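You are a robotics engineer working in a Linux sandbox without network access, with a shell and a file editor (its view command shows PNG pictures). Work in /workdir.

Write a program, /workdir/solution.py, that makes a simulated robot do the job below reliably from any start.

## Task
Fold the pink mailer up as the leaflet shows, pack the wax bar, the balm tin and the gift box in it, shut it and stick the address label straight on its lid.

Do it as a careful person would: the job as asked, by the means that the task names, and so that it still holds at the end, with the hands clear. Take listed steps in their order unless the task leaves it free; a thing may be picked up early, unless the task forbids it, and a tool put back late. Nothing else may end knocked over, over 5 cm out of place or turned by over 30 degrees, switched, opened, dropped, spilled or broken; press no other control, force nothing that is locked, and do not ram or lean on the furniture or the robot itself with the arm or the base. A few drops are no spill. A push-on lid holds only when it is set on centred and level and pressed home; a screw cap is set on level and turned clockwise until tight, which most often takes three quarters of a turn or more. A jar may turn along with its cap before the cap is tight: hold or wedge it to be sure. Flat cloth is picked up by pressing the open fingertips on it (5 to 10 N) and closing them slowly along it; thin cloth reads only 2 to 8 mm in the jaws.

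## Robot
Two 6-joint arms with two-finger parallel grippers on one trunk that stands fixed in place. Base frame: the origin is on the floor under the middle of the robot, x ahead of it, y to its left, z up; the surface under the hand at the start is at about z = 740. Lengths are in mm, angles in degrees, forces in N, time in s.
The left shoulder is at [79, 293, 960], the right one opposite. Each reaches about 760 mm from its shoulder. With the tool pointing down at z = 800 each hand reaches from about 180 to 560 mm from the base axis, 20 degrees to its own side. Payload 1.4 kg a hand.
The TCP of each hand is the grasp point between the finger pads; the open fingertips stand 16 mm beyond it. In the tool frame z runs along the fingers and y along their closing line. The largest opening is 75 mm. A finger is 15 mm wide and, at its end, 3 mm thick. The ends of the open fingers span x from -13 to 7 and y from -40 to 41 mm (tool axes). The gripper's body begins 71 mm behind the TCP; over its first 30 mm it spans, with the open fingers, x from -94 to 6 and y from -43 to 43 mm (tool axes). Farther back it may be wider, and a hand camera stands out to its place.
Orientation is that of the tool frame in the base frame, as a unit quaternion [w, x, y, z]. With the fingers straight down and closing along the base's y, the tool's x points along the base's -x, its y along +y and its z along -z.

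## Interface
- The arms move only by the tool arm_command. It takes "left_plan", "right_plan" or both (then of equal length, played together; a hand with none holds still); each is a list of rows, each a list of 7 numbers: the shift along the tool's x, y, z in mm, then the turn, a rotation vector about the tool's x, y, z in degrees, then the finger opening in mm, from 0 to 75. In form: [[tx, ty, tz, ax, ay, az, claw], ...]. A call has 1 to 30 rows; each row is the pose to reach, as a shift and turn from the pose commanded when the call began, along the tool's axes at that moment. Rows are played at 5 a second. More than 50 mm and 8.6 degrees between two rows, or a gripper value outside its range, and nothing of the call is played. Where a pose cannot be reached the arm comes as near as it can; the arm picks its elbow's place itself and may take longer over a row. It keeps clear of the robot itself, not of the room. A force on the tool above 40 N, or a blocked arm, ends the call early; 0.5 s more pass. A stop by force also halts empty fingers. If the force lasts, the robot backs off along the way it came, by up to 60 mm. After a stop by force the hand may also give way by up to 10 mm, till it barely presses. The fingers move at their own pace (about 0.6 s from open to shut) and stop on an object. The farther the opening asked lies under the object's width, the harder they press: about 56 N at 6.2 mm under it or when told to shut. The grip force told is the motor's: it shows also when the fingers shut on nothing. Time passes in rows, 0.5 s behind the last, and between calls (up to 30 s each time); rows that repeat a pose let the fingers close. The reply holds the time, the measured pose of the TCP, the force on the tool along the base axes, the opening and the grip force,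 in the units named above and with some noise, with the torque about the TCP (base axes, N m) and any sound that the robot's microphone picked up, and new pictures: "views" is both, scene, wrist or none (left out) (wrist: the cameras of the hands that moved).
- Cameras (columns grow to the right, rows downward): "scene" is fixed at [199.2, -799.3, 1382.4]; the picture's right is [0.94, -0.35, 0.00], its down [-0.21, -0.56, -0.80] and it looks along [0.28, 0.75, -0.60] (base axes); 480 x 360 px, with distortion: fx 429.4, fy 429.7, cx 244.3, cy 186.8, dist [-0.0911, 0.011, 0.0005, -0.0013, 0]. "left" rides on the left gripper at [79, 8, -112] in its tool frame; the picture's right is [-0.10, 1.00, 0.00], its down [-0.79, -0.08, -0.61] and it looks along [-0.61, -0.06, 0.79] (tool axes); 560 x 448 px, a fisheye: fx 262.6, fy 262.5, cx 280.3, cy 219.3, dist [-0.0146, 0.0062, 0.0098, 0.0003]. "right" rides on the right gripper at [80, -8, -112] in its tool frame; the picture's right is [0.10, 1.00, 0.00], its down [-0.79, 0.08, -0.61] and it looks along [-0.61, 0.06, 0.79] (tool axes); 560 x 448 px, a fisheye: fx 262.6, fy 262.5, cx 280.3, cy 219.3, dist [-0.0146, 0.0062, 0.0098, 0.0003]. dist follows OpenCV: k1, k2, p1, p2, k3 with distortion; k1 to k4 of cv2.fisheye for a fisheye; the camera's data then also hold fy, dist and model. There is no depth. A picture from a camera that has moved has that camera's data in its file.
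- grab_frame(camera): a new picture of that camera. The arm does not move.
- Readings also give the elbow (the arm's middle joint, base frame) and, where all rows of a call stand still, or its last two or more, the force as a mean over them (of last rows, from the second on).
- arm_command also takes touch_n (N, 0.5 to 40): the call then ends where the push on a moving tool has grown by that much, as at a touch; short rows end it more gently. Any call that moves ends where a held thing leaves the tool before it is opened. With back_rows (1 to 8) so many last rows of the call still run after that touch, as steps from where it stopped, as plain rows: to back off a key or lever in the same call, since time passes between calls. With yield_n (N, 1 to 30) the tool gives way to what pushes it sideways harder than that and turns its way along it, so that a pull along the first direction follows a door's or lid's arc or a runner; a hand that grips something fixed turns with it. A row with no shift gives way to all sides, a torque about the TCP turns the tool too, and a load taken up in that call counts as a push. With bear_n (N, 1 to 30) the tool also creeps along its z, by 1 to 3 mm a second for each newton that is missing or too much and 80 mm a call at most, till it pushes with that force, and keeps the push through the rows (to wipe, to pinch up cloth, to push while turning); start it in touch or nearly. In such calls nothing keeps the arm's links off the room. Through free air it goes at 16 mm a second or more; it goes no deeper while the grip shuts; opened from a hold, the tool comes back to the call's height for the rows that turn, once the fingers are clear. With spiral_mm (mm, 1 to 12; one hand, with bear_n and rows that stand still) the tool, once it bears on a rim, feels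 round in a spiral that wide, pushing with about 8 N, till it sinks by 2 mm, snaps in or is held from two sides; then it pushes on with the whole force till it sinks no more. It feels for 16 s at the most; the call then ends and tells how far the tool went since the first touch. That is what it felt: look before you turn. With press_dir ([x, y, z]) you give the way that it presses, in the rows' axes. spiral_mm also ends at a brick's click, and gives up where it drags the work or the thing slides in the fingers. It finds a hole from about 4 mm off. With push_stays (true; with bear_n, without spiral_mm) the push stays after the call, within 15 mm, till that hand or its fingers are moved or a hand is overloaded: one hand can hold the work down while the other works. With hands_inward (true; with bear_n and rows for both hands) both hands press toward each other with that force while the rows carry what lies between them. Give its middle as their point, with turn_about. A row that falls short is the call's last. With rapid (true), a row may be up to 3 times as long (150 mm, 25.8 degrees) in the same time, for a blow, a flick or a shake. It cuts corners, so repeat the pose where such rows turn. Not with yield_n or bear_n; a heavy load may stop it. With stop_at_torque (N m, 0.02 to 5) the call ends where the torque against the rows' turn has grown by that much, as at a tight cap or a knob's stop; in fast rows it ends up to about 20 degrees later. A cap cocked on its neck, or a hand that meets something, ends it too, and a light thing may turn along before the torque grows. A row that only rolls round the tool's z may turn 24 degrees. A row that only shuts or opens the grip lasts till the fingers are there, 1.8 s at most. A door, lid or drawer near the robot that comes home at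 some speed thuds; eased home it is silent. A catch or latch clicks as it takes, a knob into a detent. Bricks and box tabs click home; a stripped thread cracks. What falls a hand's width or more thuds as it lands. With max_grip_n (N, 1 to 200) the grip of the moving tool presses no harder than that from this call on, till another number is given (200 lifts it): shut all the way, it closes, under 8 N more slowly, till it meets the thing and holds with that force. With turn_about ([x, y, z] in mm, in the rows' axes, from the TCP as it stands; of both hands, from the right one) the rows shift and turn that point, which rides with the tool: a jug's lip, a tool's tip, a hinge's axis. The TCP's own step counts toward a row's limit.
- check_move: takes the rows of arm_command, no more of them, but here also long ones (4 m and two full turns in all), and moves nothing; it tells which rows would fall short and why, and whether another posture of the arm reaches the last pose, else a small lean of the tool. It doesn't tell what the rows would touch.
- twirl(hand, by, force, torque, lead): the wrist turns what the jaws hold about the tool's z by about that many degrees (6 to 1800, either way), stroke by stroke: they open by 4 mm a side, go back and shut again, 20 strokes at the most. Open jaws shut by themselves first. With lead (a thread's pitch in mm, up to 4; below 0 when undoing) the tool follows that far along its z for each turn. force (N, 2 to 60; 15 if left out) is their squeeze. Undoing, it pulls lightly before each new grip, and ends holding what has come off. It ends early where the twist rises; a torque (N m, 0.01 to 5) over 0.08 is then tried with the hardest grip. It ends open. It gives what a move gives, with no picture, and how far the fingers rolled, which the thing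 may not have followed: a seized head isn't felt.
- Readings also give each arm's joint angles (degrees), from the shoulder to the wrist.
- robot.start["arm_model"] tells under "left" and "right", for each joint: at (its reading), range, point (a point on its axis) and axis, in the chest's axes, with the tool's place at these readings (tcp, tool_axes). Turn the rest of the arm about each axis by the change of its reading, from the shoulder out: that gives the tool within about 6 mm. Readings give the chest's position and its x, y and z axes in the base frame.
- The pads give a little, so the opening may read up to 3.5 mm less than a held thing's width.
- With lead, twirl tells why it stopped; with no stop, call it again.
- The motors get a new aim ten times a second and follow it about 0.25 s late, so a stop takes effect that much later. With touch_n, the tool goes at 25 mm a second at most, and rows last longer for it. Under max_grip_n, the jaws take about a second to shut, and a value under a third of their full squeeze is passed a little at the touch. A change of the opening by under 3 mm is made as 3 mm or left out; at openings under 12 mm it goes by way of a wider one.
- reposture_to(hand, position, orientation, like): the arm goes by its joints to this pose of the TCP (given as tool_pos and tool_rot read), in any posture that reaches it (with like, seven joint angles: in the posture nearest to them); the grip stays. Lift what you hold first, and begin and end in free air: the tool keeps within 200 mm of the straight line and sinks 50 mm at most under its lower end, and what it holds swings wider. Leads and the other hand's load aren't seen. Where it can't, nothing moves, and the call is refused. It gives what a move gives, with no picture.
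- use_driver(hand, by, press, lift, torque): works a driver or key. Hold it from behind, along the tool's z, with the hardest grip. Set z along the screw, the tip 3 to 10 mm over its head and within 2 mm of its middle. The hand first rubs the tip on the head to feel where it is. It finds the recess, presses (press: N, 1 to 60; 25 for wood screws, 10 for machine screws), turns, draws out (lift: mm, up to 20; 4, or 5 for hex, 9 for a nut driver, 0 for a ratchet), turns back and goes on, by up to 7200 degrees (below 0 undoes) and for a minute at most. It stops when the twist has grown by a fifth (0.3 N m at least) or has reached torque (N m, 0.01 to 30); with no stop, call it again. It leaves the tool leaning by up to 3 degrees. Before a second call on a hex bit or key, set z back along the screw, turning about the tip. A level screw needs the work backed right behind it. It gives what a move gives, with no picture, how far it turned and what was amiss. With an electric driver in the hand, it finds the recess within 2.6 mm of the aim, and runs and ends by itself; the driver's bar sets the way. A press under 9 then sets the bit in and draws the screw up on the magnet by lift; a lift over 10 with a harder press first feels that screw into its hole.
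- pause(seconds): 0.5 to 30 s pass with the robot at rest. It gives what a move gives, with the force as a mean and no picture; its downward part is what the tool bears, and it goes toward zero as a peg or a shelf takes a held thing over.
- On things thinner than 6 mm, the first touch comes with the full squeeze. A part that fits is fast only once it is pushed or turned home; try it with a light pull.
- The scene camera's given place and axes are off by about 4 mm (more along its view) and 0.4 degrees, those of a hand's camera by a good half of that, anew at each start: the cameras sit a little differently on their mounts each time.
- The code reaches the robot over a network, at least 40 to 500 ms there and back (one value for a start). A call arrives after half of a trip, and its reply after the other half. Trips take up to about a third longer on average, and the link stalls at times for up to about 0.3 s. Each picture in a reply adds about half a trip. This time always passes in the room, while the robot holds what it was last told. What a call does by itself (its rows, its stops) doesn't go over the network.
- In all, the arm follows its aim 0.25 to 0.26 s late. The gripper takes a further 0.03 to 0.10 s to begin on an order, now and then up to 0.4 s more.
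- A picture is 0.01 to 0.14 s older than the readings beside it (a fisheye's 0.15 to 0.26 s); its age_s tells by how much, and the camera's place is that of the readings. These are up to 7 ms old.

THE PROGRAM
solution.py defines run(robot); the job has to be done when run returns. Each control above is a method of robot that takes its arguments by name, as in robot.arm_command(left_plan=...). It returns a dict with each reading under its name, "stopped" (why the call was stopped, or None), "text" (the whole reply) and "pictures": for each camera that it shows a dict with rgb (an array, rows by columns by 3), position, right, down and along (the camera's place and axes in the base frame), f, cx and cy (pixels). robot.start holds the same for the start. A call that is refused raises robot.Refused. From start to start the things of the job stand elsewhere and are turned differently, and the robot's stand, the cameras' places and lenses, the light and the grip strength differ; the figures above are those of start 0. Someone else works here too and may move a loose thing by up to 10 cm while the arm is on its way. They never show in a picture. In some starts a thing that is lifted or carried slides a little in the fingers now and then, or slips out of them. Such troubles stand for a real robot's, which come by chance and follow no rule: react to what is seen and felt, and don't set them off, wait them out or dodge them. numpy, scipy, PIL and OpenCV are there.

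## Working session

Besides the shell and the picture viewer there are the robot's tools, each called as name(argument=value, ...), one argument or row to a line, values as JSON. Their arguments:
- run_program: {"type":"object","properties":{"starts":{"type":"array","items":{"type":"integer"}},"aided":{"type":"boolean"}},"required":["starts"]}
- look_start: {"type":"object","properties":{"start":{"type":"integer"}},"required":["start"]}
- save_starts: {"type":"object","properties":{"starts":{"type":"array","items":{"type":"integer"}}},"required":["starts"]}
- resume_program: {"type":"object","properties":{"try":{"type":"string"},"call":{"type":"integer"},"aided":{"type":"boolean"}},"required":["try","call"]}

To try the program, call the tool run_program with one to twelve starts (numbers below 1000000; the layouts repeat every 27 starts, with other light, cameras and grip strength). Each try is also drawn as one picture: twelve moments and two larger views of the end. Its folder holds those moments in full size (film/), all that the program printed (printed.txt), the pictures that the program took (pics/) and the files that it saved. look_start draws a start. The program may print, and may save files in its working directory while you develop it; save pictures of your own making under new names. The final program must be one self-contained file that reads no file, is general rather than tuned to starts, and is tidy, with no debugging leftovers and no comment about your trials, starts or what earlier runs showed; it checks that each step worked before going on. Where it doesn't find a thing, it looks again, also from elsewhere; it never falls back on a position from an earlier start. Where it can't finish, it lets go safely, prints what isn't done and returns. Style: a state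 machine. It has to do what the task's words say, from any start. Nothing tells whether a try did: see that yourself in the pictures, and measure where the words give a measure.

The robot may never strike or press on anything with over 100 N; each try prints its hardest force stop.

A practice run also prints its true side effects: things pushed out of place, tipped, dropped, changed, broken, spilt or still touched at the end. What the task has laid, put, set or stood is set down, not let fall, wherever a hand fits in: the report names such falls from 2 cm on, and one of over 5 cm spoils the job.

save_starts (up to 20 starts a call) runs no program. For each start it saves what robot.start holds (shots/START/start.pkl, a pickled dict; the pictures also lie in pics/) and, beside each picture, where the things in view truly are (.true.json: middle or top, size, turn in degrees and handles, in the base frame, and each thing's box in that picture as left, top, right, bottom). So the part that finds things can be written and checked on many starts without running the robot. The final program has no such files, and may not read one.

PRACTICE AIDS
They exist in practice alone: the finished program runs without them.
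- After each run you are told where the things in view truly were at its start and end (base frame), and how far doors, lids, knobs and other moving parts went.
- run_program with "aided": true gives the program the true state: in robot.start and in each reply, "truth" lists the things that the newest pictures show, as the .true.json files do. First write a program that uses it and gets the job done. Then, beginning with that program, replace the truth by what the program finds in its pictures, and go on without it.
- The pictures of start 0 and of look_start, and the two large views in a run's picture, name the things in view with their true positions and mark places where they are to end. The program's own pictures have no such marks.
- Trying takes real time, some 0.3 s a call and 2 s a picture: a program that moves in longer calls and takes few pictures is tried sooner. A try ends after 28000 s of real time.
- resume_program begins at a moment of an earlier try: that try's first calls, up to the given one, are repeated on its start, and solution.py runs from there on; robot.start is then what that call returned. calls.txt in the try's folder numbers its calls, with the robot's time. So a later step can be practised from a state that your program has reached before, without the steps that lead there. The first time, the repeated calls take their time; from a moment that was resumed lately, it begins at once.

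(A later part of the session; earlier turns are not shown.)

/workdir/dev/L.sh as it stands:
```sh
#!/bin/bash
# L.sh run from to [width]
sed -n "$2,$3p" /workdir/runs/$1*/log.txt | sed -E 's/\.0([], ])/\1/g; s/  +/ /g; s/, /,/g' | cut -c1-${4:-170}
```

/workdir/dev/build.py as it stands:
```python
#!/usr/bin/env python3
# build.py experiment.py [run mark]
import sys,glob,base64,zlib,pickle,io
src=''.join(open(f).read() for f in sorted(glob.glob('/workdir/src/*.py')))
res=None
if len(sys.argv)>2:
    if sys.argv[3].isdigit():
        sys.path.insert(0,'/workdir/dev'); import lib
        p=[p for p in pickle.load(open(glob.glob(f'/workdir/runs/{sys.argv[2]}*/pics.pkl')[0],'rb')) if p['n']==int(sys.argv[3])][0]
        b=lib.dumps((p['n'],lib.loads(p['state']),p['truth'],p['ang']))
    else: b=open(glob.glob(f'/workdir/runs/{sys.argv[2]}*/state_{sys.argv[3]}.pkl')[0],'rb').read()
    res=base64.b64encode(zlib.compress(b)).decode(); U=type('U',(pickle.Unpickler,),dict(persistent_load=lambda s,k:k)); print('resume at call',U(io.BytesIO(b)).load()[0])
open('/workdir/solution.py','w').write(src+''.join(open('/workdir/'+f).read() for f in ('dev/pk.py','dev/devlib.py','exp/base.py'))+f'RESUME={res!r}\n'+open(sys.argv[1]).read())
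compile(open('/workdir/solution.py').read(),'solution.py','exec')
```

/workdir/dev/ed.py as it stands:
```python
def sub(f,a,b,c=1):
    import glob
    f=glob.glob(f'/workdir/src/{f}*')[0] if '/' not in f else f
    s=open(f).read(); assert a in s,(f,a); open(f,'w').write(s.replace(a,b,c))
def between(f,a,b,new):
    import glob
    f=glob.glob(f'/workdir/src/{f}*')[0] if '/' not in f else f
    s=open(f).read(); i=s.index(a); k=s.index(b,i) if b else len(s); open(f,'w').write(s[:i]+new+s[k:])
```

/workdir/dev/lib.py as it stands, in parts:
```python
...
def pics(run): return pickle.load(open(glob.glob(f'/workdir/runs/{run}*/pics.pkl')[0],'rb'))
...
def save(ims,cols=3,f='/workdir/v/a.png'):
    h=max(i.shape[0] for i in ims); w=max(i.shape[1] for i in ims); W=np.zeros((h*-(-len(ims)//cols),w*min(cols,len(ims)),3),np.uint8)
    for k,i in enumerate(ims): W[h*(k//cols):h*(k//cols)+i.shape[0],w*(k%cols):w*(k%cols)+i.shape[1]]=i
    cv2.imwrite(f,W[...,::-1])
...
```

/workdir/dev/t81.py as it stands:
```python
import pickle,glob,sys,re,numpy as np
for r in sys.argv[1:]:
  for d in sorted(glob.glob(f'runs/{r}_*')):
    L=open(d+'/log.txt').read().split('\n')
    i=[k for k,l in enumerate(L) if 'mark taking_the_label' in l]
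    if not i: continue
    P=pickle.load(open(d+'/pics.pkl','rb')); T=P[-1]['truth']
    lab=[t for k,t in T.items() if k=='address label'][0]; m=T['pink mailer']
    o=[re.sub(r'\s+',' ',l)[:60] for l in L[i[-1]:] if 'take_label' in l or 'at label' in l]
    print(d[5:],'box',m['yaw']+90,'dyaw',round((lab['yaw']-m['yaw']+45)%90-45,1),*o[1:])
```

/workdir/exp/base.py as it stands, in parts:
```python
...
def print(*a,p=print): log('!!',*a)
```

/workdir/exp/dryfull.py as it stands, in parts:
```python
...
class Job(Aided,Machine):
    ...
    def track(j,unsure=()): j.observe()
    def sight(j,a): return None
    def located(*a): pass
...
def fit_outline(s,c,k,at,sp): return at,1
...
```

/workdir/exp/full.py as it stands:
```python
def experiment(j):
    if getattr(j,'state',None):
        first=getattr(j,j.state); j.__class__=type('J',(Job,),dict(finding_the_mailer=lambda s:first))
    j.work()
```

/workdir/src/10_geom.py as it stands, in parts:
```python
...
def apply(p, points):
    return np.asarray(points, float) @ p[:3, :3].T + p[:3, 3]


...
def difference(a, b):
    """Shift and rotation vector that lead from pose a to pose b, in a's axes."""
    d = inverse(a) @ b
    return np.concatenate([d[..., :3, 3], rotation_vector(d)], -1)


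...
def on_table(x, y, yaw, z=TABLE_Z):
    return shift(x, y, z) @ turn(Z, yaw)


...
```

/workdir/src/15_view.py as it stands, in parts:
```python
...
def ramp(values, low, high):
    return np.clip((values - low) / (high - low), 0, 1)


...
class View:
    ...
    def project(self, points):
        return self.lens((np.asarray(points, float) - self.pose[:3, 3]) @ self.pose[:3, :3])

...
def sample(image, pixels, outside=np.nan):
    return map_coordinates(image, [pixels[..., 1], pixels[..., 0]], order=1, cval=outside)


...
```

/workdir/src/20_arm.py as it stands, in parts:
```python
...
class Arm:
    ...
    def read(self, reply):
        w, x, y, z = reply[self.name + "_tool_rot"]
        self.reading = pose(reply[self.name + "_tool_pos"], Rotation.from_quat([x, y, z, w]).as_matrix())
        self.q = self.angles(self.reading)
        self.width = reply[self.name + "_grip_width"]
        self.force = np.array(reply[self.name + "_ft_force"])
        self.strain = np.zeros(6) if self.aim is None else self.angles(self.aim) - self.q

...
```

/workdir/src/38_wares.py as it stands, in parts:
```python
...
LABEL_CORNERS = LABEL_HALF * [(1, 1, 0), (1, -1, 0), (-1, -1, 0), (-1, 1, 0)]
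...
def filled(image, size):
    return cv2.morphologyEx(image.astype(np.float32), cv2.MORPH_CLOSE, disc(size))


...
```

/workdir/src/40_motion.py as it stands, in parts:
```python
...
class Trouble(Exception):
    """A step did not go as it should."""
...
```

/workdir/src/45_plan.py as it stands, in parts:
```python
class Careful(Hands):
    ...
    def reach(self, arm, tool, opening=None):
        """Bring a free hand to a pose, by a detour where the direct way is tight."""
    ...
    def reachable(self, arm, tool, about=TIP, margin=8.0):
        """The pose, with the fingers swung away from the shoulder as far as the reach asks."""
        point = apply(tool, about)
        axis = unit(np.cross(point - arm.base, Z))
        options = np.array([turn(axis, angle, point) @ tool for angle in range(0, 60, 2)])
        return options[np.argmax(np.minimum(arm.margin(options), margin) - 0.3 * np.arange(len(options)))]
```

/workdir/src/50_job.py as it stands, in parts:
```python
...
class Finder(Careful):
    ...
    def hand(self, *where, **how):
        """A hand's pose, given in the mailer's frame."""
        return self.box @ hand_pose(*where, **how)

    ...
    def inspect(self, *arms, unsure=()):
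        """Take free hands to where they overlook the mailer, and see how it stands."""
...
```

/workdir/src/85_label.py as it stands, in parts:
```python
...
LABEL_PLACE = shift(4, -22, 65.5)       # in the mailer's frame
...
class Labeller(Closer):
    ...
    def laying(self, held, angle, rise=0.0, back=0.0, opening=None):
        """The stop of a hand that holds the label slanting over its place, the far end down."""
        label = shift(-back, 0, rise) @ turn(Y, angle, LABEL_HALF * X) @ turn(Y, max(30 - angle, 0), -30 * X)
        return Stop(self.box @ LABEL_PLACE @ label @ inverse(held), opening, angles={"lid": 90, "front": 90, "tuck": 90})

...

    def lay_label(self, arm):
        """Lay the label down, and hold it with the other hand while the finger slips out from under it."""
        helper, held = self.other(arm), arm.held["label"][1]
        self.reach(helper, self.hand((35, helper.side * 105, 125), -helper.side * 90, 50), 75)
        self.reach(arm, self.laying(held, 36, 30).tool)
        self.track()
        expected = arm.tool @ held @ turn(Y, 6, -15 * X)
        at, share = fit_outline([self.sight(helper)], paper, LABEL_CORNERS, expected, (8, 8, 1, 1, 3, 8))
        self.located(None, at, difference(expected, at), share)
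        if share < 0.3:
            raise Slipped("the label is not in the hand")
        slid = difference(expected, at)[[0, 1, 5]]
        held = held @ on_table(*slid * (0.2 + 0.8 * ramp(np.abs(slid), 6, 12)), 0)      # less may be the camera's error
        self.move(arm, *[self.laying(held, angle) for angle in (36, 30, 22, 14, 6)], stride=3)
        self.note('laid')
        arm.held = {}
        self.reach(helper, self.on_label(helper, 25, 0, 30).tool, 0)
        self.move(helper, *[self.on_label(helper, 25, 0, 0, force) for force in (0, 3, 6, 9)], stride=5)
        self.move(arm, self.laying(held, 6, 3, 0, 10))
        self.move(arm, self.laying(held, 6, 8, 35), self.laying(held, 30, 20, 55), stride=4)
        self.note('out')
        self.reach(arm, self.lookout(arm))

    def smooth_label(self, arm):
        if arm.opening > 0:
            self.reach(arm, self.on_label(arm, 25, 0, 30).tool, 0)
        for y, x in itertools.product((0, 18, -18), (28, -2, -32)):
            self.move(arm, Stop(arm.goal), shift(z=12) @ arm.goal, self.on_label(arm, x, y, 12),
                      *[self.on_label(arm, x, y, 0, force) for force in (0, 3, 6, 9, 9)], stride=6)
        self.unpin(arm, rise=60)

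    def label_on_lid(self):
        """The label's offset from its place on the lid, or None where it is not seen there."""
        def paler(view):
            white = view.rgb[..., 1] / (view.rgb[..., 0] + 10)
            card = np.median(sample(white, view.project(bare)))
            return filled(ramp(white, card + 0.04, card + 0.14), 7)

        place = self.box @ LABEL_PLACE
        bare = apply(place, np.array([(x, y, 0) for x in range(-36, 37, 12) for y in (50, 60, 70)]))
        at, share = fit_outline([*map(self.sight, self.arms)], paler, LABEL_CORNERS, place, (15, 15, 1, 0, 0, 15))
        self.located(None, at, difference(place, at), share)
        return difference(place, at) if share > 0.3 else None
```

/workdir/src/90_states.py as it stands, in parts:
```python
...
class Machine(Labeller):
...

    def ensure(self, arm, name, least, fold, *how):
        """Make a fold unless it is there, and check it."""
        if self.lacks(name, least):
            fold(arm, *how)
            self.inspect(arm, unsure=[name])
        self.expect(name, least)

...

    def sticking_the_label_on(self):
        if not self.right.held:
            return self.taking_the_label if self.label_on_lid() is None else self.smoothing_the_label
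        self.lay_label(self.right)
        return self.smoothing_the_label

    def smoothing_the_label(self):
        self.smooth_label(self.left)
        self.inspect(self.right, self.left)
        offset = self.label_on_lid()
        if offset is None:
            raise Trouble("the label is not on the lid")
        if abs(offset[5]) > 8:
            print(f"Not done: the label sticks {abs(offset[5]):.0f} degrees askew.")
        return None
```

```bash
cd /workdir && cat > /tmp/e.py <<'EOF'
exec(open('dev/ed.py').read())
sub('90','least, fold, *how)','least, fold)'); sub('90','fold(arm, *how)','fold(arm)')
sub('85','''self.reach(helper, self.hand((35, helper.side * 105, 125), -helper.side * 90, 50), 75)
        self.reach(arm, self.laying(held, 36, 30).tool)
        self.track()
''','''self.inspect(helper)
        self.reach(arm, self.laying(held, 36, 30).tool)
        self.reach(helper, self.reachable(helper, self.hand((60, -helper.side * 25, 175), -helper.side * 90, 0)), 75)
''')
EOF
python3 /tmp/e.py; grep -h "mark sticking_the_label_on " runs/125_*/log.txt | tr '\n' ' '; grep -l "mark sticking_the_label_on " runs/125_*/log.txt | tr '\n' ' '; python3 dev/t90.py 125; python3 dev/t81.py 125; python3 dev/build.py exp/full.py 125_start133 sticking_the_label_on
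```

```text
== mark sticking_the_label_on 485 t 1279.7 == mark sticking_the_label_on 517 t 1299.7 == mark sticking_the_label_on 494 t 1279.5 == mark sticking_the_label_on 485 t 1202.1 == mark sticking_the_label_on 580 t 1218.0 == mark sticking_the_label_on 462 t 1057.1 == mark sticking_the_label_on 495 t 1209.3 == mark sticking_the_label_on 472 t 1152.2 runs/125_start116/log.txt runs/125_start133/log.txt runs/125_start138/log.txt runs/125_start150/log.txt runs/125_start154/log.txt runs/125_start20/log.txt runs/125_start23/log.txt runs/125_start26/log.txt 125_start116 [ 2. -4. -8.] 0.72 [ 2. -4. -8.] 0.72 [ 4. -5. -8.] 0.68
125_start133 [ 8.  5. -9.] 0.28 [  9.   5. -10.] 0.32 [ 0. -0. -0.] 0.0
125_start138 [ 7. -2. -1.] 0.74 [ 7. -3. -3.] 0.72 [ 7. -2. -2.] 0.82
125_start150 [ 5.  0. -5.] 0.36 [ 5.  0. -5.] 0.36 [ 5. -1. -2.] 0.41
125_start154 [ 2. -1. -2.] 0.36 [ 2. -1. -2.] 0.36 [ 3. -0. -1.] 0.36
125_start20 [ 5. -0. -1.] 0.4 [ 5. -1. -2.] 0.41 [ 5. -0. -0.] 0.37
125_start23 [ 2. -5. -2.] 0.71 [ 2. -5. -2.] 0.71 [ 3. -2. -1.] 0.42
125_start26 [ 1. -2. -2.] 0.4 [ 1. -2. -2.] 0.4 [ 3. -2. -5.] 0.4
125_start116 box 16.0 dyaw 2.0  take_label (0, 90) []  at label (-142,-302,76) 0 0.92 [-0.5 1.4 0.6 0.2] 0  at label (14,-25,120) [ 2. -3.8 -0.3 0.2 1.4 -8. ] 0.72 [ 2  at label (3,-22,67) [-1. -0.4 1.3 0. -0. 2.7] 0.89 [-2.1 2.
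125_start133 box 4.0 dyaw -17.0
125_start138 box 15.0 dyaw 2.0  take_label (0, 90) []  at label (-111,-397,75) 0 0.95 [ 0.3 3. 0.5 -0.7] 0  at label (17,-23,116) [ 7.4 -2.5 -0.6 -0.9 1.1 -1.3] 0.74 [  at label (5,-21,66) [ 0.8 1.5 0.6 0. -0. 2. ] 0.9 [-1.4 0.3
125_start150 box -1.0 dyaw 0.0  at label (14,-290,76) 0 0.92 [-0.1 2.2 0.5 0.7] 0  at label (12,-17,117) [ 4.9 0.2 0.1 0. 0.4 -4.8] 0.36 [ 2.   at label (9,-26,67) [ 4.8 -3.5 1.4 0. -0. 1.2] 0.83 [-0.7 2
125_start154 box 2.0 dyaw -1.0  at label (30,-319,76) 0 0.85 [-2.7 1.9 0.5 -0.1] 0  at label (10,-21,119) [ 2.5 -0.6 0.1 -0.4 -0.7 -1.9] 0.36 [  at label (5,-24,67) [ 1.2 -2. 1.1 0. -0. 0.6] 0.93 [-1.3 1.
125_start20 box -1.0 dyaw 0.0  at label (7,-283,75) 0 0.95 [-0.9 2.5 0.3 0.7] 0  at label (13,-16,118) [ 4.6 -0.4 0.2 -0.2 -0.3 -1.2] 0.4 [   at label (7,-25,66) [ 3.2 -2.6 0.7 -0. -0. -0.3] 0.89 [-1.7
125_start23 box 0.0 dyaw -1.0  at label (-16,-297,75) 0 0.92 [-0.4 2.5 0.5 0.8] 0  at label (10,-22,121) [ 2.3 -4.8 0.6 -0. 0.6 -1.9] 0.71 [ 1  at label (6,-24,67) [ 1.6 -2. 1.3 0. -0. -0.6] 0.88 [-0.8 1
125_start26 box -3.0 dyaw -2.0  at label (12,-393,76) 0 0.94 [-2.3 2.6 0.6 0.1] 0  at label (11,-23,118) [ 1.5 -1.5 0.2 -0. 0.1 -2.1] 0.4 [ 2.  at label (7,-24,67) [ 2.8 -1.9 1.2 0. -0. -0.9] 0.96 [0. 1.
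resume at call 517
```

resume_program(
  try="125_start133",
  call=517,
  aided=true,
)

```text
start 133: the program ran to its end; ended at 1464 s after 52 calls; force stops 0; side effects: none; picture: runs/129_start133/film.png
truly, at the start (base frame, mm): pink mailer middle [416.0, -2.0, 741.0], turned -96.0 degrees; wax bar middle [455.0, 336.0, 753.0], turned -116.0 degrees; pink mailer inside top [420.0, -3.0, 743.0], turned -96.0 degrees; balm tin middle [374.0, 371.0, 753.0], turned -105.0 degrees; gift box middle [536.0, 301.0, 753.0], turned -109.0 degrees; address label middle [476.0, -334.0, 815.0], turned -92.0 degrees; label feeder middle [514.0, -335.0, 777.0], turned -92.0 degrees; pink mailer right inner wall middle [394.0, -198.0, 741.0], turned to 0.0 degrees (shut 90.0, open 0.0); order tray middle [455.0, 336.0, 744.0], turned -113.0 degrees; pink mailer right wall top middle [398.0, -163.0, 741.0], turned to 0.0 degrees (shut 90.0, open 0.0); pink mailer right outer wall middle [402.0, -127.0, 741.0], turned to -0.0 degrees (shut 90.0, open 0.0); pink mailer right front ear middle [316.0, -106.0, 741.0], turned to -0.0 degrees (shut 90.0, open 0.0); orange t-shirt middle [611.0, -519.0, 770.0], its own corners (two of the hem, then the upper outer ends) [[623.0, -551.0, 749.0], [629.0, -525.0, 741.0], [698.0, -461.0, 741.0], [512.0, -546.0, 742.0]], the middle of its top edge [595.0, -476.0, 742.0], 22% lying open; pink mailer right back ear middle [490.0, -126.0, 741.0], turned to 0.0 degrees (shut 90.0, open 0.0)
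truly, at the end (base frame, mm): address label middle [434.0, -54.0, 806.0], turned -88.0 degrees; pink mailer right wall top middle [434.0, -119.0, 807.0], turned to 89.6 degrees (shut 90.0, open 0.0); pink mailer left wall top middle [423.0, 61.0, 806.0], turned to 90.7 degrees (shut 90.0, open 0.0); pink mailer right lid wing middle [435.0, -111.0, 780.0], turned to 89.1 degrees (shut 90.0, open 0.0); pink mailer right outer wall middle [434.0, -123.0, 774.0], turned to 89.6 degrees (shut 90.0, open 0.0); pink mailer left lid wing middle [425.0, 53.0, 780.0], turned to 89.1 degrees (shut 90.0, open 0.0); pink mailer left outer wall middle [423.0, 64.0, 774.0], turned to 89.6 degrees (shut 90.0, open 0.0); pink mailer right inner wall middle [434.0, -116.0, 775.0], turned to 89.8 degrees (shut 90.0, open 0.0); pink mailer left inner wall middle [423.0, 57.0, 774.0], turned to 88.7 degrees (shut 90.0, open 0.0); pink mailer lid middle [429.0, -29.0, 804.0], turned to 91.3 degrees (shut 90.0, open 0.0); pink mailer front wall middle [372.0, -33.0, 774.0], turned to 89.3 degrees (shut 90.0, open 0.0); label feeder middle [514.0, -335.0, 777.0], turned -92.0 degrees; order tray middle [455.0, 336.0, 744.0], turned -113.0 degrees; orange t-shirt middle [611.0, -519.0, 770.0], its own corners (two of the hem, then the upper outer ends) [[623.0, -551.0, 749.0], [629.0, -525.0, 741.0], [698.0, -461.0, 741.0], [512.0, -546.0, 742.0]], the middle of its top edge [595.0, -476.0, 742.0], 22% lying open
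truly, parts that move: pink mailer right inner wall turns from 90 (shut) to 0 (open) degrees: 0 at the start, 0 to 110.5 on the way, 89.8 at the end; pink mailer right wall top turns from 90 (shut) to 0 (open) degrees: 0 at the start, 0 to 98 on the way, 89.6 at the end; pink mailer right outer wall turns from 90 (shut) to 0 (open) degrees: -0 at the start, -0 to 95.5 on the way, 89.6 at the end; pink mailer right front ear turns from 90 (shut) to 0 (open) degrees: -0 at the start, -24 to 142.2 on the way, 89.5 at the end; pink mailer right back ear turns from 90 (shut) to 0 (open) degrees: 0 at the start, 0 to 144.2 on the way, 89.5 at the end; pink mailer front wall turns from 90 (shut) to 0 (open) degrees: 0 at the start, 0 to 145.2 on the way, 89.3 at the end; pink mailer back wall turns from 90 (shut) to 0 (open) degrees: -0 at the start, -0 to 91.2 on the way, 91.1 at the end; pink mailer right lid wing turns from 90 (shut) to 0 (open) degrees: 0 at the start, -2.1 to 150.7 on the way, 89.1 at the end
```

```bash
cd /workdir && r=$(ls runs | tail -1); echo $r; dev/L.sh $r 1 40 200
```

```text
129_start133
== mark sticking_the_label_on 517 t 1299.7
[518] seen (426,-32,3) [-3.8 -1.5 -0.7] sh0.96 front=90/89 back=90/91 lid=88/91 tuck=89/88 LFE=90/90 LBE=90/90 LW=90/89 LO=90/90 LT=90/91 LI=90/89 RFE=90 RBE=90 RW=90 RO=90 RT=90 RI=90
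 at label (15,-24,117) [ 3.4 -2.4 0.1 -0.2 -0.1 -0. ] 0.74 [-0.6 -0.3 3.1 0.1] 43
[522] laid [429,-29,741] 4 0 front=89.3 back=91.1 lid=91 tuck=88 RFE=90 RBE=90 RW=89 RO=90 RT=90 RI=90 | l (61,-26,175) (1,-1,0) F(-2,2,-1) w75 r (-25,-21,76) (1,1,3) F(0,-2,2) w0
 ware wax (9,-2,12) 0
 ware balm (-9,48,12) 0
 ware gift (-7,-52,12) 0
[526] out [429,-29,741] 3 0 | l (28,-29,70) (-1,-2,1) F(1,0,13) w0 r (-71,-21,122) (0,1,-1) F(0,0,-2) w10
== mark smoothing_the_label 529 t 1340.8
[543] seen (427,-30,3) [-1.7 -0.1 -0.4] sh0.96 
 at label (4,-22,66) [ 0. 0. 0. 0. 0. -0.] 0 [-2.2 2.6 -0.5 1. ] 2

!! Trouble while smoothing the label: the label is not on the lid.
[552] seen (425,-30,3) [-3.4 0.5 -0.6] sh0.96 
== mark smoothing_the_label+ 552 t 1403.6
[567] seen (427,-28,4) [-1.5 2.1 -0.1] sh0.96 
 at label (4,-22,66) [-0.2 -0.4 0.9 0. -0. -0.1] 0.88 [-2.2 4.6 0.4 1.3] 2
== mark None 569 t 1461.0
== mark end 569 t 1461.0
real 211.55 cpu 7.14 pics 12
```

```bash
cd /workdir && cat > /tmp/t.py <<'EOF'
exec(open('/workdir/dev/lib.py').read())
P=pics('129_start133'); print([(p['n'],p['cam']) for p in P])
g=lambda n:[p for p in P if p['n']==n][0]['pic']['rgb']
im=np.vstack([np.hstack([g(521),g(544)]),np.hstack([g(545),g(568)])])
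Image.fromarray(im).resize((900,720)).save('v/a.png')
EOF
sed -i '1a from PIL import Image' /tmp/t.py; python3 /tmp/t.py; sed -n 1,62p src/15_view.py
```

```text
[(518, 'left'), (521, 'left'), (542, 'left'), (543, 'right'), (544, 'left'), (545, 'right'), (551, 'left'), (552, 'right'), (566, 'left'), (567, 'right'), (568, 'left'), (569, 'right')]

# ---------------------------------------------------------------- pictures

def ramp(values, low, high):
    return np.clip((values - low) / (high - low), 0, 1)


def unclipped(rgb):
    """A picture in which overexposed card has been given back the red that was cut off, and where no colour is left."""
    red, green, blue = np.moveaxis(cv2.GaussianBlur(rgb, (0, 0), 0.7), -1, 0)
    warm, least = red > blue + 30, np.minimum(green, blue)
    clipped = ramp(red, 244, 251) * float(ramp(np.sum(red[warm] > 248) / (warm.sum() + 1), 0.04, 0.1))
    lost = clipped * ramp(red - green, 3, 8) * np.maximum(1.4 * least - red, 0)
    return rgb + lost[..., None] * np.float32(X), clipped * ramp(least, 238, 245)


class View:
    """A picture with the lens and the pose of its camera."""

    def __init__(self, picture):
        self.rgb = np.asarray(picture["rgb"], np.float32)
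        u, _, v = np.linalg.svd(np.array([picture["right"], picture["down"], picture["along"]], float).T)
        self.pose = pose(picture["position"], u @ v)
        self.focal = np.array([picture["f"], picture.get("fy", picture["f"])])
        self.centre = np.array([picture["cx"], picture["cy"]])
        self.k = np.r_[np.asarray(picture.get("dist", []), float), np.zeros(5)]
        self.fisheye = picture.get("model") == "fisheye"
        self.light = self.rgb.mean(-1)
        self.unclipped, self.dazzled = unclipped(self.rgb)
        red, green, blue = np.moveaxis(self.unclipped, -1, 0)
        self.pink = (red + blue - 2 * green) / (3 * self.light + 30)

    def lens(self, points):
        """Pixels of points given in the camera's frame."""
        k = self.k
        if self.fisheye:
            radius = np.hypot(points[..., 0], points[..., 1]) + 1e-9
            angle = np.arctan2(radius, points[..., 2])
            s = np.minimum(angle, 1.6)**2
            gain = angle * (1 + s * (k[0] + s * (k[1] + s * (k[2] + s * k[3])))) / radius
            return points[..., :2] * gain[..., None] * self.focal + self.centre
        x, y = np.moveaxis(points[..., :2] / np.maximum(points[..., 2:], 1e-3), -1, 0)
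        s = np.minimum(x * x + y * y, 2)
        gain = 1 + s * (k[0] + s * (k[1] + s * k[4]))
        return np.stack([x * gain + 2 * k[2] * x * y + k[3] * (s + 2 * x * x),
                         y * gain + 2 * k[3] * x * y + k[2] * (s + 2 * y * y)], -1) * self.focal + self.centre

    def project(self, points):
        return self.lens((np.asarray(points, float) - self.pose[:3, 3]) @ self.pose[:3, :3])

    def rays(self, pixels):
        """Directions in the base frame that pixels look along."""
        guess = (np.asarray(pixels, float) - self.centre) / self.focal
        for _ in range(8):
            if self.fisheye:
                angle = np.linalg.norm(guess, axis=-1, keepdims=True) + 1e-9
                ray = np.concatenate([guess * np.sin(angle) / angle, np.cos(angle)], -1)
            else:
                ray = np.concatenate([guess, np.ones_like(guess[..., :1])], -1)
            guess = guess + (pixels - self.lens(ray)) / self.focal
        return unit(ray) @ self.pose[:3, :3].T
```

View /workdir/v/a.png

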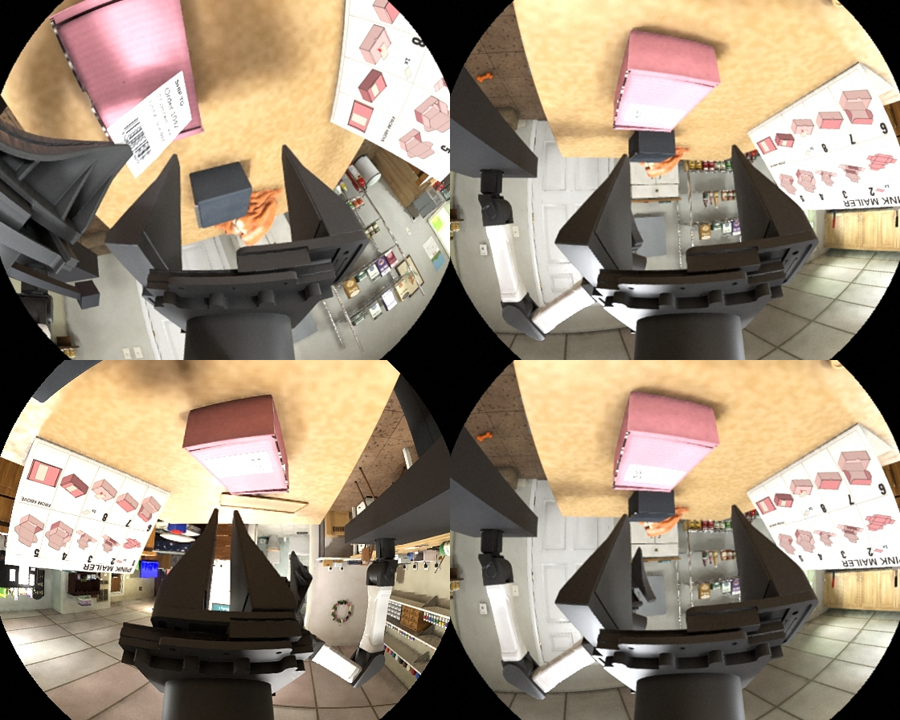

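```bash
cd /workdir && cat > /tmp/e.py <<'EOF'
exec(open('dev/ed.py').read())
sub('85','''self.reach(helper, self.reachable(helper, self.hand((60, -helper.side * 25, 175), -helper.side * 90, 0)), 75)
''','''self.reach(helper, self.overhead(helper), 75)
''')
sub('85','''    def lay_label(self, arm):''','''    def overhead(self, arm):
        """A hand's pose for looking down on the lid."""
        return self.reachable(arm, self.hand((60, -arm.side * 25, 175), -arm.side * 90))

    def lay_label(self, arm):''')
sub('85','''        held = held @ on_table(*slid * (0.2 + 0.8 * ramp(np.abs(slid), 6, 12)), 0)      # less may be the camera's error''',
'''        held = held @ on_table(*slid * (0.3 + 0.7 * ramp(np.abs(slid), 3, 8)), 0)       # less may be the camera's error''')
between('85','    def label_on_lid','','''    def label_on_lid(self):
        """The label's offset from its place on the lid, or None where it is not seen there."""
        def paler(view):
            white = view.rgb[..., 1] / (view.rgb[..., 0] + 10)
            card = np.median(sample(white, view.project(bare)), 0).min()
            return filled(ramp(white, card + 0.03, card + 0.13), 7)

        place = self.box @ LABEL_PLACE
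        bare = apply(place, np.array([[(x, y, 0) for y in (-46, 46)] for x in range(-36, 37, 12)]))
        for viewpoint in (self.overhead, self.lookout):
            self.reach(self.left, viewpoint(self.left), 75)
            at, share = fit_outline([self.sight(self.left)], paler, LABEL_CORNERS, place, (15, 15, 1, 0, 0, 15))
            self.located(None, at, difference(place, at), share)
            if share > 0.3:
                return difference(place, at)
        return None
''')
between('90','    def sticking_the_label_on','','''    def sticking_the_label_on(self):
        if not self.right.held:
            return self.taking_the_label if self.label_on_lid() is None else self.smoothing_the_label
        self.lay_label(self.right)
        return self.smoothing_the_label

    def smoothing_the_label(self):
        if self.attempt and self.label_on_lid() is None:
            return self.taking_the_label
        self.smooth_label(self.left)
        self.inspect(self.right, self.left)
        offset = self.label_on_lid()
        if offset is None:
            raise Trouble("the label is not on the lid")
        if abs(offset[5]) > 8:
            print(f"Not done: the label sticks {abs(offset[5]):.0f} degrees askew.")
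        return self.checking_the_lid

    def checking_the_lid(self):
        self.inspect(*self.arms, unsure=["lid"])
        self.ensure(self.right, "lid", 85, self.press_lid)
        return None
''')
EOF
python3 /tmp/e.py; sed -n '/def press_lid/,$p' src/80_close.py; grep -h "seen" runs/125_start{116,138,150,154,20,23,26}/log.txt | grep -o "lid=[89][0-9]/[0-9]*" | sort | uniq -c | tr '\n' ' '; python3 dev/build.py exp/full.py
```

```text
    def press_lid(self, arm):
        attitude = hand_pose((0, 0, 0), -arm.side * 60, 30, 0, HEEL)
        stops = [self.pushing("lid", angle, 88, arm.side * 10, attitude, 0, 0, effort)
                 for angle, effort in ((self.angles["lid"] - 8, 0), (76, 1), (83, 1.5), (90, 2))]
        self.reach(arm, shift(z=20) @ stops[0].tool, 0)
        self.move(arm, *stops, stride=4)
        self.bear_on_lid(arm)
      1 lid=90/91 
```

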